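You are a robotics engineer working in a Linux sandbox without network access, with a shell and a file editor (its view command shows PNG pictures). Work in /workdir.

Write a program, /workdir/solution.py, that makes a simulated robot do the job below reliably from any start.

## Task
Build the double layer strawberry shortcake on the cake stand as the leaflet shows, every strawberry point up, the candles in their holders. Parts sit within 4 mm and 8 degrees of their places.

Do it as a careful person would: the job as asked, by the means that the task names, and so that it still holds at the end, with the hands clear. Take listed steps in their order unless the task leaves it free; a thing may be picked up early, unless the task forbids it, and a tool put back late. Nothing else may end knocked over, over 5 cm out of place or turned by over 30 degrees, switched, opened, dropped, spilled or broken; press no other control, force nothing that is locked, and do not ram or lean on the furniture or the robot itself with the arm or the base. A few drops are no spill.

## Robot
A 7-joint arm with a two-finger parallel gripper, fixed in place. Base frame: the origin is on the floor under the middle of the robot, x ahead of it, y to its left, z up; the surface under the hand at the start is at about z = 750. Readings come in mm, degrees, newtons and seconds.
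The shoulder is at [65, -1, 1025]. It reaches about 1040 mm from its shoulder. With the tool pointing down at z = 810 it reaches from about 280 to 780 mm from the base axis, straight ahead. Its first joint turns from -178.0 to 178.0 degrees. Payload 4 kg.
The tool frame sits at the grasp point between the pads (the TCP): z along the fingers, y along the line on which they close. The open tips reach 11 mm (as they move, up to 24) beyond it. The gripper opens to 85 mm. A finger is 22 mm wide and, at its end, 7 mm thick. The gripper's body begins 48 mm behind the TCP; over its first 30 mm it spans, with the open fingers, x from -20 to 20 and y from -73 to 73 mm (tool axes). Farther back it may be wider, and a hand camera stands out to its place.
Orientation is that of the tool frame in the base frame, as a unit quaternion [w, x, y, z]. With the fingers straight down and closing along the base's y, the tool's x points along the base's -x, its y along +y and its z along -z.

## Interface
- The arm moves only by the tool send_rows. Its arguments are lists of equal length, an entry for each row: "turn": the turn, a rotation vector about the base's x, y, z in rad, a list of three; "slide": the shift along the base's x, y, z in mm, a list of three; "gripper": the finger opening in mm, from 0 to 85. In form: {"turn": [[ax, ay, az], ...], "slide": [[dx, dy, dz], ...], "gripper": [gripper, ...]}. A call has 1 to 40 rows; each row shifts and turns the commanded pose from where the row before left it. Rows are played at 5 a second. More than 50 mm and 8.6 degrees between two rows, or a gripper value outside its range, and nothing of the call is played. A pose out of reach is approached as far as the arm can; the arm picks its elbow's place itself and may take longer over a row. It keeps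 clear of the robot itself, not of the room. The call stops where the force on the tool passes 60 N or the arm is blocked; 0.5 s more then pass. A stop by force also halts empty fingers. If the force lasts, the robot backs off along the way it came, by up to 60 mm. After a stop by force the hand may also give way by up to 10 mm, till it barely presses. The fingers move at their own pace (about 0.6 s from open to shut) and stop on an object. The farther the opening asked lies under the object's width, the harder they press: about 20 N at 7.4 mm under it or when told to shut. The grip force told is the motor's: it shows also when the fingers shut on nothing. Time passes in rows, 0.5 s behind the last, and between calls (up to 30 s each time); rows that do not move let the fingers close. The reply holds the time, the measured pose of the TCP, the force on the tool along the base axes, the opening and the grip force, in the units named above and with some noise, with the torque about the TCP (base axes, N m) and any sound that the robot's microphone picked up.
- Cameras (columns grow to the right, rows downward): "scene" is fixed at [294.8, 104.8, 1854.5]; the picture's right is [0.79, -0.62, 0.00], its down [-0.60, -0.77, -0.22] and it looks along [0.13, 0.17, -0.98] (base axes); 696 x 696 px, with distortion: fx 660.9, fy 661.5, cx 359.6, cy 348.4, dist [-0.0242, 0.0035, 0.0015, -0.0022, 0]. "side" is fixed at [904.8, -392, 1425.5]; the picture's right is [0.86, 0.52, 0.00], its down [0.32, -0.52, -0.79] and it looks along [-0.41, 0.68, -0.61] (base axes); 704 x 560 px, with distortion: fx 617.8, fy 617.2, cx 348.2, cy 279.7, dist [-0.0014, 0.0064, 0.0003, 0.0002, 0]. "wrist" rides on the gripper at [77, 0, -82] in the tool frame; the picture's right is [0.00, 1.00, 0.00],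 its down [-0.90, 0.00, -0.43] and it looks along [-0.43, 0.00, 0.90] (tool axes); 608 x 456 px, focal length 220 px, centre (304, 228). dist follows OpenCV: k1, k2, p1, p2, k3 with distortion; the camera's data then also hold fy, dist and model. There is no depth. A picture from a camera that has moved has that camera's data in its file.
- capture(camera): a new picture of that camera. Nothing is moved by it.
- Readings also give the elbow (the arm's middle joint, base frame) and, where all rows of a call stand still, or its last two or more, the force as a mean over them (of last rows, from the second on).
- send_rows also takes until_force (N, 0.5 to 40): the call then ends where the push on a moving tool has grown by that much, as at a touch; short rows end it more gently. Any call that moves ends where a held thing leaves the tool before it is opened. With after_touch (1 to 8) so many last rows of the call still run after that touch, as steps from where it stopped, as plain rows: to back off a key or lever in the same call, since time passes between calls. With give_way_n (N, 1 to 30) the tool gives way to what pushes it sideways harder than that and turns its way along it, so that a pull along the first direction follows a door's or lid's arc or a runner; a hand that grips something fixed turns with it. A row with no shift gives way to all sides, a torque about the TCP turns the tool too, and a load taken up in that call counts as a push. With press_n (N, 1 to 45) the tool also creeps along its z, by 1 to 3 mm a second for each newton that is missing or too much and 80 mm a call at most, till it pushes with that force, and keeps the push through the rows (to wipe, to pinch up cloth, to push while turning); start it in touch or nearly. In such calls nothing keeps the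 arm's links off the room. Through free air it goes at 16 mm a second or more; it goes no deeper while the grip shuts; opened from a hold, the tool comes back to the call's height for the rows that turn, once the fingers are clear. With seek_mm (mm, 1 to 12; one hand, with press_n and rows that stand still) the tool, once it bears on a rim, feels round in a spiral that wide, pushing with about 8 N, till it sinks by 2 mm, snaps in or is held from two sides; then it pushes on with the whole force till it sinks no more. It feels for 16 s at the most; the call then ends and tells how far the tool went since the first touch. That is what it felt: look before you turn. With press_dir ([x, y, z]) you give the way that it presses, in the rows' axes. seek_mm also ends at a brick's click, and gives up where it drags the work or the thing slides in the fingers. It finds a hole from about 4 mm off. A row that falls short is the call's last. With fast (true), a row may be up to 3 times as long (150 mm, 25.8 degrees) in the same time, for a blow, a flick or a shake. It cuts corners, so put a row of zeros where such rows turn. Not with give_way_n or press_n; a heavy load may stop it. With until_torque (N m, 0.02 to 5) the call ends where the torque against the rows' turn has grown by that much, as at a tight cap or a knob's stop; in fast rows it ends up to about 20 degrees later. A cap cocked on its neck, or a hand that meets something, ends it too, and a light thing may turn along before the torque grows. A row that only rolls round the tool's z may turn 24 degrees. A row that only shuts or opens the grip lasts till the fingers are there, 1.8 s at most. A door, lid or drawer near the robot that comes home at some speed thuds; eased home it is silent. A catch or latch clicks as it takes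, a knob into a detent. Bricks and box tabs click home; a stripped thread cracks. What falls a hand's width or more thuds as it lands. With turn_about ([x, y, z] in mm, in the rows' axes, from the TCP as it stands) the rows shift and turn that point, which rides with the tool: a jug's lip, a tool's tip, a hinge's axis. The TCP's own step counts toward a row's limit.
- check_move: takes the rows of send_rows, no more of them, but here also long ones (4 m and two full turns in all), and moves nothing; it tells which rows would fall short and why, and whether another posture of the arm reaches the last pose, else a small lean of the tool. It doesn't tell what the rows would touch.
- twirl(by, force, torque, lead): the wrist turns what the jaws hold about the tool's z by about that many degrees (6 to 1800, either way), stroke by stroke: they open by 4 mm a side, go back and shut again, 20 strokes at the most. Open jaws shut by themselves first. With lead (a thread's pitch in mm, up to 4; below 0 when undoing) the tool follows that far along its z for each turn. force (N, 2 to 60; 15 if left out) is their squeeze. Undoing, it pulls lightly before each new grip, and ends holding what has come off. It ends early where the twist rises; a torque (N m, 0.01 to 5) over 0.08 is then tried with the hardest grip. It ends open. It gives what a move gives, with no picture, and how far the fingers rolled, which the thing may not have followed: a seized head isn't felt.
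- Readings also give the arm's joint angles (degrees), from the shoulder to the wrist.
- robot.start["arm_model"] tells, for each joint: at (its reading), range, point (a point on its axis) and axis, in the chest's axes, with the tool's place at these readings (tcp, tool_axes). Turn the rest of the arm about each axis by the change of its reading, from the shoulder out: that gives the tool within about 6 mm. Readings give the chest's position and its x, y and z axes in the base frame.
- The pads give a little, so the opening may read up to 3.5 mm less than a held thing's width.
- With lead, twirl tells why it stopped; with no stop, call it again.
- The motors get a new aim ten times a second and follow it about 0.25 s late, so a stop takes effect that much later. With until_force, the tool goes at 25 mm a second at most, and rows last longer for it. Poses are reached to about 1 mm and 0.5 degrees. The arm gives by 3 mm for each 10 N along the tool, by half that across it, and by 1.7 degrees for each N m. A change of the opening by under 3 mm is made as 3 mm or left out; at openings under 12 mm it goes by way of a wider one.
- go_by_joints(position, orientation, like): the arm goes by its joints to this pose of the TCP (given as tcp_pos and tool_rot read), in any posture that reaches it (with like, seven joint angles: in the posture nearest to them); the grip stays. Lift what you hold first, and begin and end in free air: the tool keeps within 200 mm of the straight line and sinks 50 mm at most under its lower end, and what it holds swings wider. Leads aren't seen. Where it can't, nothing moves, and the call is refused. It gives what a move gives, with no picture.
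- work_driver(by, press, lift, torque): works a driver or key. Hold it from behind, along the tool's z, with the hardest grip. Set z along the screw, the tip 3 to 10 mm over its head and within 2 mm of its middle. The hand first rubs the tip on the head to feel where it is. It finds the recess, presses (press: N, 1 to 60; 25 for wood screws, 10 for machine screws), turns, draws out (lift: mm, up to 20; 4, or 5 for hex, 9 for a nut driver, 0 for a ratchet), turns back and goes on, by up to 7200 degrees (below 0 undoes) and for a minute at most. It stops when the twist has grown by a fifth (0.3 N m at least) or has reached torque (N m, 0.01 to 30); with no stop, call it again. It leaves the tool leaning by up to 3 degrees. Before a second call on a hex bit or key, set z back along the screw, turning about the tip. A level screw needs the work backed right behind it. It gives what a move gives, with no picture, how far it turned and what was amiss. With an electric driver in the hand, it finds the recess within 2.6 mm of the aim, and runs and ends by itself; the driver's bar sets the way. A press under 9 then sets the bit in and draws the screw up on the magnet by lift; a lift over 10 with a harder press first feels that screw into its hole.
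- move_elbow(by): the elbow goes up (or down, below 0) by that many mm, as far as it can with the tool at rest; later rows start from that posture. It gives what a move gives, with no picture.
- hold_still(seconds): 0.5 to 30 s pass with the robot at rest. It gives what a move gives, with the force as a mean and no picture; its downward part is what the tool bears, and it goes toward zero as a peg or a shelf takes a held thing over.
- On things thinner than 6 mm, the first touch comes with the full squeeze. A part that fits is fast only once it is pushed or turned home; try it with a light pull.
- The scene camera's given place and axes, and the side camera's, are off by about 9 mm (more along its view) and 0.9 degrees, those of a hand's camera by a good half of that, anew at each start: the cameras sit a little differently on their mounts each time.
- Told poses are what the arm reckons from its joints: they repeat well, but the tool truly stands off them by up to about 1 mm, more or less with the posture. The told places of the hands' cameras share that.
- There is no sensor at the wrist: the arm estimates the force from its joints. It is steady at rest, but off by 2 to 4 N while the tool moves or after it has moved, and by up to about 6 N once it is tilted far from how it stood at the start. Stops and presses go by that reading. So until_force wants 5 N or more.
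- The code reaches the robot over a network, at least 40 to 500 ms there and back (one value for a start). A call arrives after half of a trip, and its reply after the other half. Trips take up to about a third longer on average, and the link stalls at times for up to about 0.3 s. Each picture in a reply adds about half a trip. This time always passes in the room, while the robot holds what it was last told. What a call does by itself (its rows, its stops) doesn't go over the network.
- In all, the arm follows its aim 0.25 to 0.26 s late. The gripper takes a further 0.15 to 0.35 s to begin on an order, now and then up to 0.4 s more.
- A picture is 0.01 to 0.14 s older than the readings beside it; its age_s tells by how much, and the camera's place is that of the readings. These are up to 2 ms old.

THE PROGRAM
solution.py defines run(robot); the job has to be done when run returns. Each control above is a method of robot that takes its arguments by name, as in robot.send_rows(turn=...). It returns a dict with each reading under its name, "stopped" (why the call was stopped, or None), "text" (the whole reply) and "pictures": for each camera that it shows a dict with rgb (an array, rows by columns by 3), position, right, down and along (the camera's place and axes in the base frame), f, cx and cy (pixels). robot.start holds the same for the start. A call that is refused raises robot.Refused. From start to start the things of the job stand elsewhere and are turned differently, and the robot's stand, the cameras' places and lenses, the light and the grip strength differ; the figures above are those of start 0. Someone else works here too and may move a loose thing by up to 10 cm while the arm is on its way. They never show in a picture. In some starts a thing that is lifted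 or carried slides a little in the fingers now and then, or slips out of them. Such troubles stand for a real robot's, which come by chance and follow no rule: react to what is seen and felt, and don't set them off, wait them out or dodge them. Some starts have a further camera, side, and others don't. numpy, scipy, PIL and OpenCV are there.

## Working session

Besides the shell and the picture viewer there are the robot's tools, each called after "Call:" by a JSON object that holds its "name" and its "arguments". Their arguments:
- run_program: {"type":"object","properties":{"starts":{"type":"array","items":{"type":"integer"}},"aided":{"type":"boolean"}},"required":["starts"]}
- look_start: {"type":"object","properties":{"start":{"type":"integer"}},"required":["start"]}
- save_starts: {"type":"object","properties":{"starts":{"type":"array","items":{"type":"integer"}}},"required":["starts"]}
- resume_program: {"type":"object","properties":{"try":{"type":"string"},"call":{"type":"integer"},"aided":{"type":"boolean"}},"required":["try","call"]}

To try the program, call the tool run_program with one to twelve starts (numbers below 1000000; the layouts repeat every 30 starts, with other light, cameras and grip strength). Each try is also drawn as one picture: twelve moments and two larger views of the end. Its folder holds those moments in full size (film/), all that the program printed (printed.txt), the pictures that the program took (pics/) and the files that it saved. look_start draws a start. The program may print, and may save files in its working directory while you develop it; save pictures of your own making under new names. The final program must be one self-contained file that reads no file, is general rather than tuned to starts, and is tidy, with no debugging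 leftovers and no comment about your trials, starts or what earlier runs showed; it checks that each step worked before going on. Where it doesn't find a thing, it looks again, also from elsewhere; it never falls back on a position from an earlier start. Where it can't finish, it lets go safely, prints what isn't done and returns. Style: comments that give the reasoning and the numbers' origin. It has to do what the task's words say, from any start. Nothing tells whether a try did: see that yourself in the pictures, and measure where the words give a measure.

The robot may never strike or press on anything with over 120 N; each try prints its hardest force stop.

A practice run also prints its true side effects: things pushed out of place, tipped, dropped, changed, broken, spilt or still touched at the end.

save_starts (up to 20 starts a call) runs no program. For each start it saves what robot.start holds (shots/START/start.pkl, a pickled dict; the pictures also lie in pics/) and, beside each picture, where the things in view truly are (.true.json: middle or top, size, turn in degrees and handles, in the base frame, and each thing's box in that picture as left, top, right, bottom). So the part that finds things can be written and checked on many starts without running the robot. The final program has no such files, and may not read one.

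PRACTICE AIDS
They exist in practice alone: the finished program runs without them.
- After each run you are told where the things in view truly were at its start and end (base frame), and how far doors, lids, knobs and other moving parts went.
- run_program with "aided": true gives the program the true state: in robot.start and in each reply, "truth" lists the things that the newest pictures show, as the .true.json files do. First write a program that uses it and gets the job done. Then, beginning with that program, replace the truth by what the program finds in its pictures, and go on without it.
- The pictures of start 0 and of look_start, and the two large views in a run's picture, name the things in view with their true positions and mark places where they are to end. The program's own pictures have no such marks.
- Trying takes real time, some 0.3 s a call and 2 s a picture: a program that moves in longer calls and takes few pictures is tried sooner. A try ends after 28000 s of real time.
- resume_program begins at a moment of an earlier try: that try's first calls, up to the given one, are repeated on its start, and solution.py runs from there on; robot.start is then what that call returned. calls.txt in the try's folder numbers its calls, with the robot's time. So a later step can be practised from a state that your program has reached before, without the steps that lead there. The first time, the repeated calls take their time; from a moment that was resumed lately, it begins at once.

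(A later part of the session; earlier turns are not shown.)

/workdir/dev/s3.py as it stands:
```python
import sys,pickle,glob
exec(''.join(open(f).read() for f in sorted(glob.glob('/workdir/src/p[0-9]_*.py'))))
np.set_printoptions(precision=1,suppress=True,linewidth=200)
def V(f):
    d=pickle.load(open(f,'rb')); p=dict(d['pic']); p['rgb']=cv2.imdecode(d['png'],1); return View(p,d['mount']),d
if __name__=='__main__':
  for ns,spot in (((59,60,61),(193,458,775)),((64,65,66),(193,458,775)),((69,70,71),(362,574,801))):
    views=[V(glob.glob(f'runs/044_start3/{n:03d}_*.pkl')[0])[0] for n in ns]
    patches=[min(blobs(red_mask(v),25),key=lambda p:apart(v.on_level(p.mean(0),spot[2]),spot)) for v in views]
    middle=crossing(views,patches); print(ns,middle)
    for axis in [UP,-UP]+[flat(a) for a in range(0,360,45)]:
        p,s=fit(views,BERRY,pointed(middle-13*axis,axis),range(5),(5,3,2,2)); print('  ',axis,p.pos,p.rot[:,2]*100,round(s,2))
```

```bash
cd /workdir && cat src/p6_job.py
```

```text
# ---------------------------------------------------------------------------------------------
# The job
# ---------------------------------------------------------------------------------------------

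BERRY_GRIP = 31.     # the TCP above a berry's base: the tips end under its widest part, and just above a ring
CANDLE_GRIP = 56.    # the TCP above a candle's foot
HANG = 48.           # so steeply the top layer hangs when its weight is right under the pinched holder


def rolled(layer, holder, radius, angle):
    """A layer that is tipped up by this holder, about a line `radius` behind the middle of its underside."""
    azimuth = yaw_of(layer) + azimuth_of(holder)
    return turned(layer, spin(flat(azimuth - 90), angle), layer.pos - flat(azimuth, radius) - LAYER_THICKNESS * UP)


def misfit(layer, goal):
    """How far the worst of the berries' places is off because the layer is. It counts toward their 4 mm."""
    return max(apart(placed(layer, place), placed(goal, place)) for place in layer.places)


def plan_nudges(layer, goal):
    """One or two pushes, as (knob, shift of the layer's middle), that bring the layer to the goal.
    A flat thing that is pushed slowly moves along the force, and turns by lever times shift over
    the square of its friction radius."""
    spots, radius = layer.knobs.spots, layer.knobs.friction_radius
    wanted = np.append((goal.pos - layer.pos)[:2], radius * np.radians(wrap(yaw_of(goal) - yaw_of(layer))))
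    plans = []
    for chosen in itertools.chain(itertools.combinations(spots, 1), itertools.combinations(spots, 2)):
        effect = np.hstack([[[1, 0], [0, 1], np.cross(UP, layer.rot @ knob)[:2] / radius] for knob in chosen])
        pushes = np.linalg.lstsq(effect, wanted, rcond=None)[0]
        # What is left over, plus the errors that the pushes bring in: 0.5 mm each and a tenth of their length.
        error = np.linalg.norm(effect @ pushes - wanted) + .5 * len(chosen) + .1 * np.linalg.norm(pushes)
        plans.append((error, [(knob, at(push, 0)) for knob, push in zip(chosen, pushes.reshape(-1, 2))]))
    return min(plans, key=lambda plan: plan[0])[1]


def righting_lean(in_hand):
    """The lean of the tool at which a held thing is upright."""
    return np.degrees(np.arctan2(in_hand.rot[0, 2], -in_hand.rot[2, 2]))


def holding(in_hand, foot, rot):
    """The tool pose with these axes that puts a held thing's foot at `foot`."""
    return Pose(foot - rot @ in_hand.pos, rot)


class Job(Bench):

    # ----- the layers -----

    def goal_of(self, layer, z):
        """The leaflet shows the cake square to the row in which the kit is laid out. Of the turns
        that look like that, the layer gets the smallest."""
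        return standing(at(self.stand.pos, z), yaw_of(layer) + wrap(self.heading - yaw_of(layer), layer.period))

    def nudge(self, layer, knob, push):
        """Pushes a peak or a holder with the inside of one open finger; a pinch would squash the layer out of true."""
        hand, knobs = self.hand, layer.knobs
        spot, along = placed(layer, knob), push / np.linalg.norm(push)
        astride = Pose(spot + (TIP + knobs.height) * UP, pointing(facing(azimuth_of(push) + 90, spot)))
        self.travel(shifted(astride, 30 * UP), knobs.width + 12)
        hand.move(astride, 60.)
        turn = np.degrees(np.cross(spot - layer.pos, push)[2] / knobs.friction_radius ** 2)
        layer.note(standing(layer.pos + push, yaw_of(layer) + turn))
        # Finger, arm and cream give by 2.4 mm together before the layer starts to slide.
        touch = shifted(astride, ((hand.width - knobs.width) / 2 + 2.4) * along)
        hand.follow(line(astride, touch, 15.) + line(touch, shifted(touch, placed(layer, knob) - spot), 8.))
        hand.move(shifted(hand.pose, -3 * along), 30.)
        hand.rise(25)

    def centre(self, layer):
        """Nudges a layer that lies on the stand, or on the cake, into its place."""
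        for slack in (1.2, 1.2, 1.4, 1.6, 1.8, 2., 2.4, 2.8, 3.2, 3.6):
            goal = self.goal_of(layer, layer.pos[2])
            if misfit(layer, goal) < slack:
                return
            for knob, push in plan_nudges(layer, goal):
                self.nudge(layer, knob, push)
            self.find_layer(layer, layer.pos[2])
        raise Trouble('a layer could not be centred')

    def draw_bottom(self, z):
        """The layer is too wide for the fingers and too soft to be held out by its edge. So one cream
        peak is pinched and raised just over the stand's rim, and the layer is drawn along by it."""
        hand, layer, goal = self.hand, self.bottom, self.goal_of(self.bottom, z)
        lead = azimuth_of(goal.pos - layer.pos) - (yaw_of(layer) + yaw_of(goal)) / 2
        peak = min(PEAKS, key=lambda peak: abs(wrap(azimuth_of(peak) - lead)))
        azimuth = facing(yaw_of(layer) + azimuth_of(peak), placed(layer, peak))
        grasp = Pose(peak + (TIP + 2.3) * UP, pointing(azimuth - yaw_of(layer)))   # in the layer's frame
        self.approach(layer, shifted(chain(layer, grasp), 50 * UP), 40.)
        start, end = chain(layer, grasp), chain(goal, grasp)
        layer.touched = True
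        hand.move(start, 60.)
        # The peak gives slowly. Steps of 3 mm end at 6 to 9 N, which holds it and leaves no mark.
        for opening in (25, 22, 19):
            hand.grip(opening, 8)
        hand.carry()
        raised = max(start.pos[2], end.pos[2]) + 8
        with contextlib.suppress(Dropped):
            hand.move(Pose(at(start.pos, raised), start.rot), 20.)
            # Drawn faster than about 25 mm/s, the layer takes the loose tin along.
            hand.move(Pose(at(end.pos, raised), end.rot), 22.)
            hand.move(shifted(end, UP), 20.)
        left = chain(hand.pose, inverse(grasp))
        layer.note(standing(at(left.pos, layer.pos[2]), yaw_of(left)))
        hand.release(40)
        hand.rise(45)

    def place_bottom(self):
        layer = self.bottom
        in_dish, on_tin = (self.board + height + LAYER_THICKNESS for height in (DISH_HEIGHT, TIN_HEIGHT))
        for _ in range(4):
            self.draw_bottom(in_dish)
            self.find_stand()
            # Within 25 mm of the middle it has come off the rim.
            self.find_layer(layer, in_dish if apart(layer.pos, self.stand.pos) < 25 else on_tin)
            if apart(layer.pos, self.stand.pos) < 25:
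                self.centre(layer)
                return
        raise Trouble('the bottom layer could not be drawn onto the stand')

    def pinch_holder(self, holder, firmer):
        """The holders are all that the top layer can be taken by. A pinch of 6 to 7.5 N carries its
        4.7 N and leaves no dent; the openings that give it were measured with grippers of 17 to 34 N.
        Returns the tool's pose in the layer's frame."""
        hand, layer = self.hand, self.top
        # Leaning by 11 degrees keeps the far layer in reach; the lower corners of the tips just clear it.
        # The pads sit 1 mm inward, the way in which the holder creeps between them.
        rot = pointing(azimuth_of(holder), 11)
        grasp = Pose(holder - flat(azimuth_of(holder)) + 3.7 * UP - TIP * rot[:, 2], rot)
        view = self.approach(layer, shifted(chain(layer, grasp), 25 * UP), 26.)
        layer.note(fit([view], TOP_HOLDERS, layer.pose, (0, 1), (4, 2))[0])
        layer.touched = True
        hand.move(chain(layer, grasp), 50.)
        hand.settle(chain(layer, grasp))
        for less in (0, .35, .7, 1.05):
            hand.grip(np.interp(self.strength, (20, 28), (10.6, 11.5)) - firmer - less, 1)
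            hand.wait(.5)   # the first squeeze is twice as hard, till the sponge has given way
            if hand.squeeze > 6:
                hand.carry()
                return grasp
            hand.release(26)
            hand.wait(1.5)
        raise Trouble('the top layer could not be gripped')

    def carry_top(self, z, firmer):
        """One holder cannot hold the layer level. So it is rolled up over the edge of its tin till it
        hangs, carried that way, and rolled down again from the two farthest peaks. The holder creeps
        out of the pads by up to 1 mm a second, so all this is one brisk move."""
        hand, layer = self.hand, self.top
        holder = max(HOLDERS, key=lambda holder: apart(placed(layer, holder), np.zeros(2)))
        grasp = self.pinch_holder(holder, firmer)
        goal = self.goal_of(layer, z)
        outward = flat(yaw_of(layer) + azimuth_of(holder))
        edge = TIN_RADIUS + (layer.pos - layer.tin) @ outward if layer.pos[2] > layer.tin[2] + 20 else LAYER_RADIUS
        # It rises off the edge in the last third of the roll, when it nearly hangs.
        up = [shifted(rolled(layer, holder, edge, HANG * s), (min(1, 4 * s) + 10 * max(0, 3 * s - 2) ** 2) * UP) for s in ease(10)]
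        down = [shifted(rolled(goal, holder, 83., HANG * (1 - s)), (5 - 4.5 * s) * UP) for s in np.append(0, ease(11))]
        up, down = ([chain(pose, grasp) for pose in poses] for poses in (up, down))
        with contextlib.suppress(Dropped):
            hand.follow(up + hop(up[-1], down[0]) + down[1:])
        left = chain(hand.pose, inverse(grasp))
        layer.note(standing(at(left.pos, z if apart(left.pos, goal.pos) < 150 else layer.pos[2]), yaw_of(left)))
        hand.release(26)
        hand.wait(1.5)
        hand.move(backed(hand.pose, 30), 60.)

    def place_top(self):
        layer = self.top
        on_cake = self.bottom.pos[2] + PEAK_HEIGHT + LAYER_THICKNESS
        for attempt in range(4):
            self.carry_top(on_cake, .2 * attempt)
            if layer.pos[2] == on_cake:
                self.fixed['berry'] = []   # the lower ones are out of view now
                self.find_layer(layer, on_cake)
                self.centre(layer)
                return
            # It slipped out early, and lies on its tin again or on the board.
            self.find_layer(layer, layer.tin[2] + LAYER_THICKNESS, self.board + LAYER_THICKNESS)
        raise Trouble('the top layer could not be carried onto the cake')

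    # ----- taking up berries and candles -----

    def clearest(self, poses, opening, approach):
        """The first of the tool poses at which the hand is clear of everything, there and `approach` mm
        back along the fingers; else the nearest to that. None if even that is far from clear."""
        poses = [pose for pose in poses if in_reach(pose) and in_reach(backed(pose, approach))]
        rooms = []
        for pose in poses:
            rooms.append(self.headroom([pose, backed(pose, approach)], hand_points(opening), 1.5).min())
            if rooms[-1] > .5:
                return pose
        return poses[np.argmax(rooms)] if rooms and max(rooms) > -3 else None

    def shows_held(self, in_hand):
        """A berry is gripped too lightly for the force to tell whether it is still there."""
        expected = chain(self.hand.pose, in_hand)
        seen, share = fit([self.look()], BERRY, expected, (0, 1, 2), (10, 5, 2))
        return share > .45 and np.linalg.norm(seen.pos - expected.pos) < 9

    def take_berry(self, berry, grasp):
        """Returns the berry's pose in the tool frame. The fingers stop about 0.6 mm short of their order,
        so its very width gives about 1 N, ten times its weight. Told 1 mm less at once, they now and
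        then jerk and dent it; so the order falls in small steps, each from a wider opening."""
        hand = self.hand
        width = np.ptp(placed(berry, BERRY[0].cloud) @ grasp.rot[:, 1])
        hand.move(grasp, 90.)
        hand.settle(grasp)
        for less in (.1, .3, .5, .8, 1.1, 1.5, 1.9, 2.3, 2.8):
            hand.grip(width - less, 1)
            if hand.mean_squeeze(2) > .55:
                in_hand = chain(inverse(hand.pose), berry)
                hand.carry(placed(in_hand, BERRY[0].cloud), lambda: self.shows_held(in_hand))
                return in_hand
            hand.grip(width + 6, 1)
        hand.move(backed(grasp, 60))
        raise Dropped('there was no berry between the fingers')

    def take_candle(self, candle, grasp):
        """Returns the candle's pose in the tool frame. Wax takes the full grip."""
        hand = self.hand
        hand.move(grasp, 70.)
        hand.settle(grasp)
        hand.grip(0, 5)
        if not hand.holds():
            hand.release(26)
            hand.move(backed(grasp, 60))
            raise Dropped('there was no candle between the fingers')
        in_hand = chain(inverse(hand.pose), candle)
        hand.carry(placed(in_hand, CANDLE[0].cloud))
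        return in_hand

    def put_on_tin(self, shape, in_hand):
        """Sets the held thing down on the free tin: upright if it is a berry and leaning the hand can
        right it, else lying so that it can be taken the right way round. The tin's height leaves
        room for a hand that leans by 80 degrees, and a berry rights itself from 20."""
        hand, tin = self.hand, self.bottom.tin
        lean = righting_lean(in_hand)
        if shape is BERRY and -45 < lean < 150:   # a hand that leans backward is only in reach if it is turned aside
            rot = pointing(azimuth_of(tin) + 110 * (lean < 0), np.clip(lean, -25, 80))
        else:
            rot = pointing(azimuth_of(tin) + 90)
        pose = Pose(tin + 150 * UP - rot @ hand.load.mean(axis=0), rot)
        pose = shifted(pose, (1 - self.headroom([pose], np.vstack([hand_points(hand.width), hand.load]), 0.)[0]) * UP)
        self.travel(shifted(pose, 25 * UP))
        hand.move(pose, 30.)
        hand.release(hand.width + 12)
        hand.move(backed(pose, 45), 60.)
        self.look_down(tin)

    # ----- the berries -----

    def berry_grasp(self, berry, azimuth, leans):
        """The fingers take the berry 14 mm above its base, by the azimuth nearest to the given one that has room."""
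        rots = [pointing(azimuth + turn + back, lean) for turn in sorted(range(-90, 90, 15), key=abs) for back in (0, 180) for lean in leans]
        return self.clearest([Pose(placed(berry, 14 * UP) - (BERRY_GRIP - 14) * rot[:, 2], rot) for rot in rots], 40., 25.)

    def recover_berry(self):
        """Finds a berry that fell or was moved and makes it the next to be taken, standing it up if need be."""
        for _ in range(6):
            berry = self.find_stray(BERRIES)
            if berry is None:
                return
            if tilt_of(berry) < 12:
                foot = placed(berry, 13 * UP) - 13 * UP
                if self.berry_grasp(standing(foot), azimuth_of(foot), (0,)) is not None:
                    self.loose['berry'].insert(0, foot)
                    return
            # With the camera on the side of the point, leaning the hand outward turns the point up.
            grasp = self.berry_grasp(berry, azimuth_of(berry.rot[:, 2]), (-20, 0, 25) if tilt_of(berry) > 60 else (0, 25, -20))
            if grasp is None:
                raise Trouble('a fallen berry lies where the fingers have no room')
            try:
                self.travel(backed(grasp, 50), 40.)
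                self.hand.move(backed(grasp, 30))
                in_hand = self.take_berry(berry, grasp)
                self.hand.move(backed(grasp, 25), 60.)
                self.put_on_tin(BERRY, in_hand)
            except Dropped:
                self.look_down(self.hand.pose.pos, 120.)

    def pick_berry(self, twist):
        """Takes the next standing berry. Returns its pose in the tool frame."""
        loose = self.loose['berry']
        if not loose:
            self.recover_berry()
        if not loose:
            raise Trouble('no loose berry was found')
        berry = standing(loose.pop(0))
        grasp = self.berry_grasp(berry, azimuth_of(berry.pos) + twist, (0,))
        if grasp is None:
            raise Dropped('the berry cannot be taken from above')
        self.travel(shifted(grasp, 60 * UP), 40.)
        seen, share = fit([self.look()], BERRY, berry, (0, 1))
        if share < .55 or apart(seen.pos, berry.pos) > 4:
            raise Dropped('the berry is no longer where it was')
        in_hand = self.take_berry(seen, shifted(grasp, seen.pos - berry.pos))
        self.hand.rise(25)
        return in_hand

    def place_berry(self, layer, place):
        """Returns where the berry then stands."""
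        hand = self.hand
        goal = placed(layer, place)
        # Between peaks and next to holders, the fingers have room on the line through the cake's middle.
        rot = pointing(facing(azimuth_of(goal - layer.pos) + 90, goal))
        in_hand = self.pick_berry(twist_of(Pose(goal, rot)))
        view = self.approach(layer, holding(in_hand, goal + 40 * UP, rot))
        goal, expected = placed(layer, place), chain(hand.pose, in_hand)
        berry, share = fit([view], BERRY, expected, (0, 1), (10, 5, 2))
        if apart(berry.pos, expected.pos) > 1.3:   # it slid, and its size in the picture has to tell how far down
            berry, share = fit([view], BERRY, berry, (0, 1, 2), (4, 2, 2))
        if share < .45 or np.linalg.norm(berry.pos - expected.pos) > 12:
            hand.forget()
            raise Dropped('the berry is not in the fingers')
        down = shifted(hand.pose, goal - berry.pos)
        hand.move(shifted(down, 9 * UP), 50.)
        hand.settle(shifted(down, 9 * UP))
        hand.move(shifted(down, .5 * UP), 30.)
        hand.release(37)
        hand.rise(45)
        berry, share = fit([self.look()], BERRY, standing(goal), (0, 1))
        if share < .55:
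            raise Dropped('the berry does not stand in its place')
        return berry.pos

    def fill(self, layer, place):
        """A berry that stands too far off is taken up and set down again. It has 1.8 mm of play in a
        ring; with the layer's own error that keeps it well within 4 mm. The slack grows with each try."""
        slack = 1.8
        for _ in range(10):
            try:
                foot = self.place_berry(layer, place)
            except Dropped:
                self.recover_berry()
                continue
            if apart(foot, placed(layer, place)) < slack:
                self.fixed['berry'].append(foot)
                return
            self.loose['berry'].insert(0, foot)
            slack = min(slack + .4, 3.)
        raise Trouble('a berry could not be placed')

    def check_berries(self, layer):
        """Looks at all places at once. Returns those that hold no standing berry."""
        view = self.approach(layer, camera_at(layer.pos + 230 * UP, azimuth_of(layer.pos), 8.), 85.)
        self.fixed['berry'], empty = [], []
        for place in layer.places:
            berry, share = fit([view], BERRY, standing(placed(layer, place)), (0, 1), (4, 2))
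            if share > .55 and apart(berry.pos, placed(layer, place)) < 3:
                self.fixed['berry'].append(berry.pos)
            else:
                empty.append(place)
        return empty

    def lay_berries(self, layer, empty):
        for _ in range(4):
            for place in empty:
                self.fill(layer, place)
            empty = self.check_berries(layer)
            if not empty:
                return
            for _ in empty:
                self.recover_berry()
        raise Trouble('not all berries stayed in their places')

    # ----- the candles -----

    def pick_lying_candle(self, candle):
        """Takes it across, as deep as there is room, with the camera on the side of the wick where the
        last joint allows. Returns its pose in the tool frame."""
        azimuth = azimuth_of(candle.rot[:, 2])
        rots = [pointing(azimuth + back, lean) for back in (0, 180) for lean in (0, -20, 20)]
        grasp = self.clearest([Pose(placed(candle, station * UP) - (TIP - depth) * rot[:, 2], rot) for rot in rots
                               for station in (52, 58, 46, 40) for depth in (8, 5, 3)], 18., 25.)
        if grasp is None:
            raise Trouble('a fallen candle lies where the fingers have no room')
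        self.travel(backed(grasp, 50), 18.)
        self.hand.move(backed(grasp, 30))
        in_hand = self.take_candle(candle, grasp)
        self.hand.move(backed(grasp, 25), 60.)
        return in_hand

    def pick_candle(self, lost):
        """Takes the next candle; one that was lost goes first. Returns its pose in the tool frame."""
        loose = self.loose['candle']
        for _ in range(4 * (lost or not loose)):
            candle = self.find_stray(CANDLES)
            if candle is None:
                break
            if min(tilt_of(candle), 180 - tilt_of(candle)) < 15:   # it is back in a socket, or in a holder
                middle = placed(candle, 34 * UP)
                on_cake = apart(middle, self.top.pos) < LAYER_RADIUS
                loose.insert(0, at(middle, self.top.pos[2] + HOLDER_HEIGHT - SOCKET_DEPTH if on_cake else self.board + CANDLE_FOOT))
                break
            in_hand = self.pick_lying_candle(candle)
            if -25 < righting_lean(in_hand) < 115:
                return in_hand
            self.put_on_tin(CANDLE, in_hand)
        if not loose:
            raise Trouble('no loose candle was found')
        candle = standing(loose.pop(0))
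        # Turned as it will be over the cake, the hand errs alike at both ends of the way.
        rots = [pointing(azimuth_of(self.top.pos) + turn) for turn in (0, 30, -30, 60, -60)]
        grasp = self.clearest([Pose(candle.pos + CANDLE_GRIP * UP, rot) for rot in rots], 22., 25.)
        if grasp is None:
            raise Trouble('a candle stands where the fingers have no room')
        self.travel(shifted(grasp, 55 * UP), 22.)
        seen, share = fit([self.look()], CANDLE_TOP, candle, (0, 1), (10, 4, 2))
        if share < .55:
            raise Dropped('the candle is no longer where it was')
        in_hand = self.take_candle(seen, shifted(grasp, seen.pos - candle.pos))
        self.hand.rise(30, 50.)
        return in_hand

    def feel_candle(self, in_hand):
        """A picture cannot tell a candle that slid down from one that swung. Touching the tin with its
        foot gives the height, and then the picture gives the rest. Returns its pose in the tool frame."""
        hand, tin = self.hand, self.bottom.tin
        rot = pointing(azimuth_of(tin), righting_lean(in_hand))
        self.travel(holding(in_hand, tin + 15 * UP, rot))
        if hand.move(holding(in_hand, tin - 12 * UP, rot), 8., until_force=6):
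            raise Trouble('the held candle did not touch the tin')
        candle = chain(hand.pose, in_hand)
        in_hand = chain(inverse(hand.pose), Pose(at(candle.pos, tin[2]), candle.rot))
        hand.rise(20)
        view = self.look()
        candle, _ = fit([view], CANDLE_END, chain(hand.pose, in_hand), (0, 1), (14, 6, 2))
        candle, _ = fit([view], CANDLE, candle, (0, 1, 3, 4), (14, 6, 2))
        return chain(inverse(hand.pose), candle)

    def insert_candle(self, in_hand, holder):
        hand = self.hand
        seat = holder + (HOLDER_HEIGHT - SOCKET_DEPTH) * UP
        for _ in range(4):
            rots = [pointing(azimuth_of(self.top.pos) + turn, righting_lean(in_hand)) for turn in (0, 25, -25, 50, -50)]
            home = self.clearest([holding(in_hand, placed(self.top, seat), rot) for rot in rots], 18., 0.)
            if home is None:
                raise Trouble('there is no room for the hand at a holder')
            view = self.approach(self.top, shifted(home, 28 * UP))
            expected = chain(hand.pose, in_hand)
            candle, share = fit([view], CANDLE_END, expected, (0, 1), (12, 5, 2))
            if share > .45 and apart(candle.pos, expected.pos) < 1.5:
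                # Candle and holders are measured in one picture, so that the arm's and the camera's errors cancel.
                foot = placed(fit([view], TOP_HOLDERS, self.top.pose, (0, 1), (4, 2))[0], seat)
                home = shifted(hand.pose, foot - candle.pos)
                hand.move(shifted(home, (SOCKET_DEPTH + 3) * UP), 50.)
                hand.settle(shifted(home, (SOCKET_DEPTH + 3) * UP))
                hand.move(home, 12., until_force=7)
                if hand.pose.pos[2] < home.pos[2] + 2:
                    hand.release(18)
                    hand.move(backed(hand.pose, 55), 80.)
                    return foot
                hand.rise(20)
            in_hand = self.feel_candle(in_hand)
        raise Trouble('a candle would not go into its holder')

    def seated(self, view, foot):
        candle, share = fit([view], CANDLE_TOP, standing(foot), (0, 1), (4, 2))
        return share > .5 and apart(candle.pos, foot) < 2.5

    def place_candle(self, holder):
        for attempt in range(6):
            try:
                foot = self.insert_candle(self.pick_candle(lost=attempt > 0), holder)
            except Dropped:
                continue
            if self.seated(self.look(), foot):
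                self.fixed['candle'].append(foot)
                return
        raise Trouble('a candle could not be placed')

    def place_candles(self):
        # The farthest holder first: then the hand and its camera have the others to themselves.
        for holder in sorted(HOLDERS, key=lambda holder: -apart(placed(self.top, holder), np.zeros(2))):
            self.place_candle(holder)

    def check_cake(self):
        """Whatever the last steps may have knocked is put right."""
        self.lay_berries(self.top, [])
        view = self.look_down(self.top.pos + 70 * self.behind, 230., 0.)
        if not all(self.seated(view, foot) for foot in self.fixed['candle']):
            raise Trouble('a candle does not stand in its holder')

    # ----- all of it -----

    def let_go(self):
        """Sets down what is still held where it is, and takes the hand away."""
        hand = self.hand
        hand.forget()
        if hand.holds():
            hand.move(Pose(at(hand.pose.pos, self.board + TIP), hand.pose.rot), 15., until_force=5)
            hand.release(min(hand.width + 12, 85))
        hand.move(Pose(at(hand.pose.pos, max(hand.pose.pos[2], self.board + 280)), hand.pose.rot))


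def run(robot):
    job = Job(robot)
    steps = [('finding the parts', job.survey),
             ('the bottom layer', job.place_bottom),
             ('the eight lower berries', lambda: job.lay_berries(job.bottom, GAPS)),
             ('the top layer', job.place_top),
             ('the six upper berries', lambda: job.lay_berries(job.top, RINGS)),
             ('the candles', job.place_candles),
             ('the last check', job.check_cake)]
    for k, (_, step) in enumerate(steps):
        try:
            step()
        except (Trouble, robot.Refused) as trouble:
            print(f'Stopped, as {trouble}. Not done:', ', '.join(name for name, _ in steps[k:]))
            break
    else:
        print('The cake is built.')
    try:
        job.let_go()
    except (Trouble, robot.Refused) as trouble:
        print(f'The hand could not be taken away, as {trouble}.')
```

```bash
cd /workdir && cat mk.sh dev/wrap.py dev/sub.py && ls runs/065_start36 && wc runs/065_start36/log.txt && tail -60 runs/065_start36/log.txt | cut -c1-220; cat runs/065_start36/printed.txt | tail
```

```text
#!/bin/bash
# ./mk.sh [dev [experiment]]
cd /workdir; cat src/p[0-9]_*.py > solution.py
if [ -n "$1" ]; then cat dev/wrap.py >> solution.py; fi
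if [ -n "$2" ]; then cat dev/$2.py >> solution.py; fi
python -c "import ast;exec(open('solution.py').read())"


# ---- development wrapper ----
import pickle, sys, traceback
np.set_printoptions(precision=1,suppress=True,linewidth=200)
def LOG(*a): open('log.txt','a').write(' '.join(str(x) for x in a)+'\n')
def caller():
    f=sys._getframe(2)
    while f and (f.f_code.co_name in ('look','look_down','approach','follow','move','travel','rise','settle','grip','release','wait','mean_squeeze','w','<listcomp>','swing','lookouts','<lambda>','<genexpr>','wrapped') ): f=f.f_back
    return f.f_code.co_name
class Proxy:
    def __init__(s,robot): s.r=robot; s.start=robot.start; s.Refused=robot.Refused; s.n=0; s.state=robot.start; s.truth=robot.start.get('truth',[]); s.calls=0
    def capture(s,camera):
        r=s.r.capture(camera=camera); s.n+=1; s.calls+=1; pic=dict(r['pictures'][camera]); pic['rgb']=None; tag=caller(); s.truth=r.get('truth',[])
        pickle.dump(dict(pic=pic,truth=s.truth,mount=JOB.mount,board=JOB.board,state={k:v for k,v in s.state.items() if k not in('pictures','truth','arm_model')},png=cv2.imencode('.png',r['pictures'][camera]['rgb'])[1]),open(f'{s.n:03d}_{tag}.pkl','wb'))
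        LOG(f"#{s.n} c{s.calls} t{s.state['time']:.0f} {tag}",s.state['tcp_pos'],f"w{s.state['width']}/{s.state['grip_force']}",'F',s.state['force'])
        return r
    def __getattr__(s,n):
        def call(**k):
            s.calls+=1; r=getattr(s.r,n)(**k)
            if 'tcp_pos' in r: s.state=r
            if r.get('stopped'): LOG('  STOP',caller(),r['stopped'][:60],r['tcp_pos'],r['width'],r['grip_force'])
            elif n=='hold_still' or n=='send_rows' and not np.any(k['slide']): LOG('  grip',caller(),round(k.get('gripper',[-1])[0],1),f"-> {r['width']}/{r['grip_force']}",'Fz',r['force'][2])
            return r
        return call
_fit=fit; DEPTH=[0]
def fit(views,shape,pose,free,*a,**k):
    p,s=_fit(views,shape,pose,free,*a,**k); who=sys._getframe(1).f_code.co_name
    name={id(v):n for n,v in globals().items() if n in('STAND','BOTTOM','TOP','BERRY','CANDLE','CANDLE_END','CANDLE_TOP')}.get(id(shape),'BOTTOM' if len(shape)==9 else 'TOP')
    if who=='fit_layer': who='find_layer' if sys._getframe(3).f_code.co_name!='approach' else 'approach'
    if who not in ('calibrate','fit_layer') and not who.startswith('<'):
        key={'STAND':'stand','BOTTOM':'bottom','TOP':'top','BERRY':'straw'}.get(name,'?'); c=p.pos+p.rot[:,2]*{'STAND':15,'BOTTOM':-3.5,'TOP':-12,'BERRY':15}.get(name,0)
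        T=[t for t in PROXY.truth if key in t['name']]; o=''
        if T:
            t=min(T,key=lambda t:np.linalg.norm(c-t['centre'])); o=f"| vs truth {c-t['centre']} tilt {t['tilt']}"+(f" yaw {t['yaw']}" if key in('top','bottom') else '')
        LOG(f'    fit {who} {name}',p.pos,'moved',p.pos-pose.pos,f'yaw {yaw_of(p):.1f} tilt {tilt_of(p):.1f} share {s:.2f}',o)
    return p,s
_fl=fit_layer
def fit_layer(*a):
    r=_fl(*a); LOG(f'    lead {r[1]:.1f} off {apart(r[0].pos,a[1].pos):.1f}'); return r
_init=Job.__init__
def init(self,robot):
    global JOB; JOB=self; _init(self,robot)
Job.__init__=init
def traced(name):
    f=getattr(Job,name)
    def wrapped(self,*a,**k):
        if name in SAVE: pickle.dump({k:(tuple(v) if isinstance(v,Pose) else [v.pos,v.rot,v.tin,v.touched] if isinstance(v,Layer) else v) for k,v in vars(self).items() if k not in('robot','hand')}|{'opening':self.hand.opening},open(f'state_{PROXY.calls:03d}_{name}.pk','wb'))
        LOG('>',name,f"c{PROXY.calls} t{PROXY.state['time']:.0f}",*((a[0].rot@a[1],a[2]) if name=='nudge' else ()))
        try: r=f(self,*a,**k)
        except Trouble as e: LOG('  RAISE',name,repr(e)); raise
        if name=='nudge': r=a[0]
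        if name in('nudge','inspect','feel_candle') and r is not None: LOG('  =',name,r.pos,f'yaw {yaw_of(r):.1f} axis',r.rot[:,2]*100,[(t['centre'],t['yaw'],t['tilt']) for t in PROXY.truth if np.linalg.norm(t['centre']-r.pos)<25])
        if name=='place_berry': LOG('  = error',round(apart(r,placed(*a)),2))
        if name=='survey': LOG('  mount',self.mount,'board',round(self.board,1),'strength',self.strength,len(self.loose['berry']),np.array(self.loose['candle']).tolist())
        return r
    setattr(Job,name,wrapped)
SAVE=('place_bottom','place_top','place_candle','fill')
for n in SAVE+('survey','place_berry','recover_berry','nudge','inspect','put_on_tin','feel_candle','pick_lying_candle','insert_candle','check_berries','pinch_holder','check_cake'):
    if hasattr(Job,n): traced(n)
def restore(job,path):
    d=pickle.load(open(path,'rb')); job.hand.opening=d.pop('opening')
    for k,v in d.items():
        if k in('top','bottom'): L=getattr(job,k); L.pos,L.rot,L.tin,L.touched=v
        else: setattr(job,k,Pose(*v) if isinstance(v,tuple) else v)
_run=run
def run(robot):
    global PROXY; PROXY=Proxy(robot)
    try: (globals().get('experiment') or _run)(PROXY)
    except Exception: LOG(traceback.format_exc()); raise
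def sub(path,a,b):
    path='/workdir/src/'+{'1':'p1_geometry','2':'p2_kit','3':'p3_vision','4':'p4_hand','5':'p5_bench','6':'p6_job'}[path]+'.py' if len(path)==1 else path
    s=open(path).read(); assert s.count(a)==1,(path,a,s.count(a)); open(path,'w').write(s.replace(a,b))
001_overview.pkl
002_feel_height.pkl
003_calibrate_camera.pkl
004_calibrate_camera.pkl
005_calibrate_camera.pkl
006_calibrate_camera.pkl
007_calibrate_camera.pkl
008_calibrate_camera.pkl
009_find_layer.pkl
010_find_stand.pkl
011_find_layer.pkl
012_draw_bottom.pkl
013_find_stand.pkl
014_find_layer.pkl
015_find_layer.pkl
016_find_layer.pkl
017_pick_berry.pkl
018_place_berry.pkl
019_place_berry.pkl
020_pick_berry.pkl
021_place_berry.pkl
022_place_berry.pkl
023_pick_berry.pkl
024_place_berry.pkl
025_place_berry.pkl
026_pick_berry.pkl
027_place_berry.pkl
028_place_berry.pkl
029_pick_berry.pkl
030_place_berry.pkl
031_place_berry.pkl
032_pick_berry.pkl
033_place_berry.pkl
034_place_berry.pkl
035_pick_berry.pkl
036_place_berry.pkl
037_place_berry.pkl
038_pick_berry.pkl
039_place_berry.pkl
040_place_berry.pkl
041_check_berries.pkl
042_pinch_holder.pkl
043_find_layer.pkl
044_find_layer.pkl
045_find_layer.pkl
046_find_layer.pkl
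047_find_layer.pkl
048_pick_berry.pkl
049_place_berry.pkl
050_place_berry.pkl
051_pick_berry.pkl
052_place_berry.pkl
053_place_berry.pkl
054_pick_berry.pkl
055_place_berry.pkl
056_place_berry.pkl
057_pick_berry.pkl
058_place_berry.pkl
059_place_berry.pkl
060_pick_berry.pkl
061_place_berry.pkl
062_place_berry.pkl
063_pick_berry.pkl
064_place_berry.pkl
065_place_berry.pkl
066_find_stray.pkl
067_inspect.pkl
068_inspect.pkl
069_inspect.pkl
070_put_on_tin.pkl
071_find_stray.pkl
072_inspect.pkl
073_inspect.pkl
074_inspect.pkl
075_pick_berry.pkl
076_place_berry.pkl
077_place_berry.pkl
078_pick_berry.pkl
079_place_berry.pkl
080_place_berry.pkl
081_pick_berry.pkl
082_shows_held.pkl
083_place_berry.pkl
084_shows_held.pkl
085_shows_held.pkl
086_shows_held.pkl
087_place_berry.pkl
088_pick_berry.pkl
089_shows_held.pkl
090_place_berry.pkl
091_place_berry.pkl
092_pick_berry.pkl
093_shows_held.pkl
094_find_stray.pkl
095_inspect.pkl
096_inspect.pkl
097_inspect.pkl
098_pick_berry.pkl
099_place_berry.pkl
100_place_berry.pkl
101_pick_berry.pkl
102_place_berry.pkl
103_place_berry.pkl
104_find_stray.pkl
105_inspect.pkl
106_inspect.pkl
107_inspect.pkl
108_put_on_tin.pkl
109_find_stray.pkl
110_inspect.pkl
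111_inspect.pkl
112_inspect.pkl
113_pick_berry.pkl
114_place_berry.pkl
115_place_berry.pkl
116_check_berries.pkl
117_find_stray.pkl
118_inspect.pkl
119_inspect.pkl
120_inspect.pkl
121_pick_berry.pkl
122_place_berry.pkl
123_place_berry.pkl
124_check_berries.pkl
125_pick_candle.pkl
126_insert_candle.pkl
127_place_candle.pkl
128_pick_candle.pkl
129_insert_candle.pkl
130_place_candle.pkl
131_pick_candle.pkl
132_insert_candle.pkl
133_feel_candle.pkl
134_insert_candle.pkl
135_place_candle.pkl
136_check_berries.pkl
137_find_stray.pkl
138_inspect.pkl
139_inspect.pkl
140_inspect.pkl
141_find_stray.pkl
142_inspect.pkl
143_inspect.pkl
144_inspect.pkl
145_find_stray.pkl
146_inspect.pkl
147_inspect.pkl
148_inspect.pkl
149_find_stray.pkl
150_inspect.pkl
151_inspect.pkl
152_inspect.pkl
153_find_stray.pkl
154_inspect.pkl
155_inspect.pkl
156_inspect.pkl
157_put_on_tin.pkl
158_find_stray.pkl
159_inspect.pkl
160_inspect.pkl
161_inspect.pkl
162_pick_berry.pkl
163_place_berry.pkl
164_shows_held.pkl
165_find_stray.pkl
166_inspect.pkl
167_inspect.pkl
168_inspect.pkl
169_shows_held.pkl
170_shows_held.pkl
171_put_on_tin.pkl
172_find_stray.pkl
173_inspect.pkl
174_inspect.pkl
175_inspect.pkl
176_pick_berry.pkl
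177_place_berry.pkl
178_shows_held.pkl
179_shows_held.pkl
180_place_berry.pkl
181_pick_berry.pkl
182_place_berry.pkl
183_find_layer.pkl
184_place_berry.pkl
185_place_berry.pkl
186_pick_berry.pkl
187_place_berry.pkl
188_shows_held.pkl
189_find_stray.pkl
190_inspect.pkl
191_inspect.pkl
192_inspect.pkl
193_pick_berry.pkl
194_place_berry.pkl
195_place_berry.pkl
196_pick_berry.pkl
197_find_stray.pkl
198_inspect.pkl
199_inspect.pkl
200_inspect.pkl
201_shows_held.pkl
202_recover_berry.pkl
203_find_stray.pkl
204_inspect.pkl
205_inspect.pkl
206_inspect.pkl
207_pick_berry.pkl
208_place_berry.pkl
209_shows_held.pkl
210_find_stray.pkl
211_inspect.pkl
212_inspect.pkl
213_inspect.pkl
214_put_on_tin.pkl
215_find_stray.pkl
216_inspect.pkl
217_inspect.pkl
218_inspect.pkl
219_pick_berry.pkl
220_place_berry.pkl
221_shows_held.pkl
222_shows_held.pkl
223_place_berry.pkl
224_pick_berry.pkl
225_place_berry.pkl
226_place_berry.pkl
227_pick_berry.pkl
228_shows_held.pkl
229_find_stray.pkl
230_inspect.pkl
231_inspect.pkl
232_inspect.pkl
calls.txt
film
film.png
log.txt
pics
printed.txt
solution.py
state_027_place_bottom.pk
state_058_fill.pk
state_080_fill.pk
state_099_fill.pk
state_1106_fill.pk
state_117_fill.pk
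state_136_fill.pk
state_153_fill.pk
state_172_fill.pk
state_194_fill.pk
state_218_place_top.pk
state_267_fill.pk
state_304_fill.pk
state_323_fill.pk
state_346_fill.pk
state_432_fill.pk
state_473_fill.pk
state_615_fill.pk
state_638_place_candle.pk
state_656_place_candle.pk
state_674_place_candle.pk
state_778_fill.pk
state_902_fill.pk
state_968_fill.pk
  970 11685 66963 runs/065_start36/log.txt
  grip take_berry 26.8 -> 26.9/0.0 Fz -2.5
  grip take_berry -1 -> 26.9/0.0 Fz -2.4
  grip take_berry 33.3 -> 32.6/0.0 Fz -2.5
  grip take_berry 26.5 -> 26.9/0.1 Fz -2.5
  grip take_berry -1 -> 26.9/0.0 Fz -2.5
  grip take_berry 33.3 -> 32.6/0.0 Fz -2.5
  grip take_berry 26.2 -> 26.5/1.2 Fz -2.4
  grip take_berry -1 -> 26.5/1.1 Fz -2.4
#220 c1077 t1705 place_berry [565.3, 430.1, 969.5] w26.5/1.0 F [-0.1, -1.5, -2.7]
    fit approach TOP [545.4 360.2 894.6] moved [-0.1 -0.1  0. ] yaw -44.5 tilt 0.0 share 0.29 | vs truth [-1.6  0.2 -0.4] tilt 0 yaw -45.0
    lead 7.7 off 0.1
    fit place_berry BERRY [564.5 430.3 938.3] moved [-0.7  0.  -0. ] yaw -21.4 tilt 0.2 share 0.72 | vs truth [-0.5  0.3 -0.7] tilt 0
#221 c1079 t1707 shows_held [564.3, 429.3, 935.4] w25.8/0.1 F [-1.5, 0.1, -1.7]
    fit shows_held BERRY [568.2 427.7 897.4] moved [ 4.  -1.8 -6.8] yaw -21.4 tilt 0.2 share 0.68 | vs truth [ 1.1 -0.3  1.4] tilt 0
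#222 c1082 t1710 shows_held [565.4, 429.3, 935.5] w25.8/0.1 F [-1.8, -1.6, -1.7]
    fit shows_held BERRY [568.1 427.9 897.6] moved [ 2.8 -1.6 -6.7] yaw -21.4 tilt 0.2 share 0.71 | vs truth [ 1.1 -0.1  1.6] tilt 0
  grip place_berry 37.0 -> 37.1/0.1 Fz -2.8
#223 c1087 t1716 place_berry [565.0, 429.7, 971.3] w37.1/0.1 F [-0.9, -1.2, -1.7]
    fit place_berry BERRY [566.4 429.6 894.6] moved [ 2.1 -0.1  0. ] yaw 0.0 tilt 0.0 share 0.88 | vs truth [-0.6  0.6 -1.4] tilt 0
  = error 2.13
> place_berry c1087 t1716
#224 c1089 t1718 pick_berry [565.9, 429.3, 985.6] w40.5/0.1 F [0.6, -1.4, -0.8]
    fit pick_berry BERRY [566.4 429.7 894.6] moved [0.1 0.1 0. ] yaw 0.0 tilt 0.0 share 0.90 | vs truth [-0.6  0.7 -1.4] tilt 0
  grip take_berry 27.3 -> 27.9/1.1 Fz -1.9
  grip take_berry -1 -> 27.9/1.5 Fz -1.9
#225 c1098 t1730 place_berry [564.4, 430.0, 970.1] w27.9/1.5 F [-0.6, -1.5, -1.7]
    fit approach TOP [546.1 361.3 894.6] moved [ 0.6 -1.9  0. ] yaw -44.7 tilt 0.0 share 0.30 | vs truth [-1.9  0.3 -0.4] tilt 0 yaw -45.0
    lead 7.0 off 1.3
    fit place_berry BERRY [564.2 430.2 938.4] moved [-0.2  0.2  0. ] yaw 14.8 tilt 0.6 share 0.75 | vs truth [-0.6  0.2 -1.6] tilt 0
  grip place_berry 37.0 -> 36.7/0.0 Fz -1.5
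#226 c1106 t1741 place_berry [563.9, 429.2, 971.6] w36.7/0.1 F [1.6, -0.1, -2.3]
    fit place_berry BERRY [564.1 429.7 894.6] moved [-0.2 -0.   0. ] yaw 0.0 tilt 0.0 share 0.90 | vs truth [-2.9  0.7 -2.4] tilt 8
  = error 0.2
> fill c1106 t1741
> place_berry c1106 t1741
#227 c1108 t1745 pick_berry [563.2, 431.2, 986.6] w39.4/0.0 F [-1.3, -1.0, -1.5]
    fit pick_berry BERRY [565.2 429.1 895.5] moved [ 2.5 -1.3  0. ] yaw 0.0 tilt 0.0 share 0.80 | vs truth [-1.8  0.1 -1.5] tilt 8
  grip take_berry 27.3 -> 25.2/17.9 Fz 0.4
  grip take_berry -1 -> 27.2/0.1 Fz -0.4
  STOP pick_berry stopped in row 1: the held thing left the tool; the commande [565.0, 428.9, 937.2] 27.2 0.1
  grip pick_berry -1 -> 27.2/0.0 Fz -1.9
#228 c1117 t1755 shows_held [564.9, 428.9, 937.0] w27.2/0.0 F [-1.1, -0.8, -1.9]
    fit shows_held BERRY [563.8 427.9 892.4] moved [ -1.2  -1.7 -13.5] yaw -0.0 tilt 0.0 share 0.77 | vs truth [-2.2 -1.1 -4.6] tilt 6
  RAISE place_berry Dropped('what was held slipped out of the fingers')
> recover_berry c1117 t1755
#229 c1118 t1755 find_stray [564.9, 428.9, 937.0] w27.2/0.0 F [-1.1, -0.8, -1.9]
> inspect c1118 t1755
#230 c1120 t1760 inspect [296.8, 571.5, 846.4] w59.8/0.0 F [-0.9, -0.1, -0.9]
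#231 c1122 t1763 inspect [438.9, 576.5, 846.9] w59.8/0.1 F [-1.5, 0.4, -2.0]
#232 c1124 t1765 inspect [471.8, 439.3, 944.8] w59.8/0.1 F [-0.2, -0.6, -1.4]
  = inspect [441.5 593.7 780.1] yaw -30.8 axis [  5.9 -90.3 -42.5] [([443.0, 579.0, 773.0], 28.0, 114)]
  grip take_berry 31.3 -> 31.6/1.0 Fz -3.7
  grip take_berry -1 -> 31.6/1.3 Fz -3.7
> put_on_tin c1133 t1781
  RAISE put_on_tin Trouble('a place is out of reach')
  RAISE recover_berry Trouble('a place is out of reach')
  RAISE fill Trouble('a place is out of reach')
  RAISE check_cake Trouble('a place is out of reach')
  STOP let_go stopped in row 14: the force on the tool changed by as much  [396.2, 581.3, 813.3] 31.3 0.7
  grip let_go 43.3 -> 43.2/0.1 Fz -2.0
Stopped, as a place is out of reach. Not done: the last check
The hand could not be taken away, as a place is out of reach.
```

```bash
cd /workdir && cat dev/s10.py dev/s6.py dev/score.py dev/m5.py; ls dev
```

```text
exec(open('dev/s3.py').read().split("if __name__")[0])
import re
num=lambda s:np.array(list(map(float,s.split())))
for r in sys.argv[1:]:
    log=open(r+'/log.txt').read(); blks=log.split('\n#')[1:]
    last=[b for b in blks if 'fit find_layer TOP' in b and '> fill' in b][0]; m=re.search(r'fit find_layer TOP \[(.*?)\].*?yaw (\S+)',last); n=int(last.split()[0]); L=standing(num(m[1]),float(m[2]))
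    v,d=V(glob.glob(f'{r}/{n:03d}_*.pkl')[0]); print(r,L.pos,[t['centre'] for t in d['truth'] if 'top' in t['name']])
    rings=[placed(fit([v],[TOP[6+k],TOP[12+k]],L,(0,1),(6,3,2))[0],RINGS[k]) for k in range(6)]
    print('  ring-nominal',np.array([(rings[k]-placed(L,RINGS[k]))[:2] for k in range(6)]).tolist().__repr__()[:0],*[(rings[k]-placed(L,RINGS[k]))[:2] for k in range(6)],'mean',(np.mean(rings,0)-L.pos)[:2],'holders',(fit([v],TOP_HOLDERS,L,(0,1),(4,2))[0].pos-L.pos)[:2])
    f=[f for f in sorted(glob.glob(r+'/*check_berries.pkl')) if int(f.split('/')[-1][:3])>n][0]; v,d=V(f)
    print('  berry-nominal',*[(fit([v],BERRY,standing(placed(L,RINGS[k])),(0,1),(4,2))[0].pos-placed(L,RINGS[k]))[:2] for k in range(6)])
exec(open('dev/s3.py').read().split("if __name__")[0])
import re
from multiprocessing import Pool
def one(r):
    log=open(r+'/log.txt').read(); out=[]
    for m in re.finditer(r'#(\d+) .*find_layer.*\n.*TOP \[(.*?)\].*?yaw (\S+)|CARRY \d \S+ (\S+ \S+) (?:DROPPED )?\S+ (\S+)|grip (?:pinch_holder|exp2|carry_top) (\S+) -> (\S+)',log):
        if m[4]: out.append(f'({m[4]} {m[5]})'); continue
        if m[6]:
            if float(m[7].split('/')[0])<20: out.append(f"{m[6]+':' if m[6]!='-1' else ''}{m[7]}")
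            continue
        v,d=V(glob.glob(f'{r}/{int(m[1]):03d}_*.pkl')[0]); pose=standing(list(map(float,m[2].split())),float(m[3])); P=[];Q=[]
        for k in range(6):
            p,s=fit([v],[TOP[6+k],TOP[12+k]],pose,(0,1),(4,2)); P.append(RINGS[k][:2]); Q.append(((placed(p,RINGS[k])-pose.pos)@pose.rot)[:2])
        P=np.array(P);Q=np.array(Q); sv=np.linalg.svd(np.linalg.lstsq(P,Q-Q.mean(0),rcond=None)[0])[1]
        s=f'*{100*(1-sv[1]/sv[0]):.1f}'
        if not out or out[-1][0]!='*': out.append(s)
        else: out[-1]=s
    return r[5:]+' '+' '.join(out)
with Pool(8) as p: print('\n'.join(p.map(one,sys.argv[1:])))
import pickle,glob,sys,numpy as np,re
def flat(a,r): return r*np.array([np.cos(np.radians(a)),np.sin(np.radians(a))])
def state(fs):
    "latest truth of each place"
    out={}
    for f in fs:
        T=pickle.load(open(f,'rb')).get('truth') or []
        st=[t for t in T if 'stand' in t['name']]
        if st: out['stand']=st[0]
        if 'stand' not in out: continue
        c=np.array(out['stand']['centre'][:2]); h=out['stand']['yaw']
        for t in T:
            p=np.array(t['centre'][:2]); z=t['centre'][2]
            if 'sponge' in t['name']: out[t['name'][:3]]=(p-c,t['yaw']-h,t['tilt'],z)
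            if 'straw' in t['name']:
                for key,z0,n,r in (('L',840,8,76),('U',911,6,72)):
                    d=[p-c-flat(h+360/n*k,r) for k in range(n)]; k=int(np.argmin(np.linalg.norm(d,axis=1)))
                    if abs(z-z0)<5 and np.linalg.norm(d[k])<20: out[key+str(k)]=(d[k],t['tilt'],z)
    return out
for r in sys.argv[1:]:
    fs=sorted(glob.glob(r+'/[0-9]*.pkl')); cut=[k for k,f in enumerate(fs) if 'pinch_holder' in f]
    a=state(fs[:cut[0]+1]) if cut else {}; b=state(fs); log=open(r+'/log.txt').read()
    f=lambda s,k,n:' '.join((f'{np.linalg.norm(s[k+str(j)][0]):.1f}'+(f'/{s[k+str(j)][1]}' if s[k+str(j)][1] else '')) if k+str(j) in s else '-' for j in range(n))
    print(r[5:],'bot',b['bot'][:2],'top',b['top'][:3],'str',re.findall(r'strength (\S+)',log),'nudges',log.count('> nudge'),'raise',log.count('RAISE'),'stop',log.count('STOP'))
    print('    before',f(a,'L',8),'| after',f(b,'L',8),'| upper',f(b,'U',6))
import sys,pickle,glob,cv2,numpy as np
run=sys.argv[1]; ns=[int(a) for a in sys.argv[2:]]
ims=[]
for n in ns:
    d=pickle.load(open(glob.glob(f'{run}/{n:03d}_*.pkl')[0],'rb')); im=cv2.imdecode(d['png'],1)[...,::-1]
    ims.append(cv2.resize(im[170:370,204:404],None,fx=2,fy=2,interpolation=cv2.INTER_CUBIC))
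while len(ims)%4: ims.append(ims[0]*0)
cv2.imwrite('view/m.png',np.vstack([np.hstack(ims[k:k+4]) for k in range(0,len(ims),4)]))
ba0.py
cal1.py
cal2.py
cal3.py
cal4.py
car.sh
col.py
common.py
crop.py
dent.py
dent2.py
dent3.py
dent4.py
dim1.py
dim2.py
dim3.py
dim4.py
ds.py
e1.py
e10.py
e11.py
e2.py
e3.py
e4.py
e5.py
e6.py
e7.py
e8.py
e9.py
f1.py
fw.py
g1.py
g2.py
g3.py
geo.py
he0.npy
leaf.py
leafplane.npy
lib0.py
lib1.py
m1.py
m2.py
m3.py
m4.py
m5.py
mont.py
mount.pkl
mount2.pkl
mount_lin.pkl
mount_lin2.pkl
mount_log.pkl
mount_nrm.pkl
moved.py
moved2.py
nud.py
reach.py
rect.py
s1.py
s10.py
s2.py
s3.py
s4.py
s5.py
s6.py
s7.py
s8.py
s9.py
score.py
shapes0.py
shares.py
sub.py
t1.py
t10.py
t11.py
t12.py
t13.py
t14.py
t15.py
t16.py
t2.py
t20.py
t21.py
t22.py
t23.py
t24.py
t25.py
t27.py
t28.py
t29.py
t3.py
t30.py
t31.py
t32.py
t33.py
t34.py
t35.py
t36.py
t4.py
t5.py
t6.py
t7.py
t8.py
t9.py
tin.py
tin2.py
v1.py
wrap.py
```

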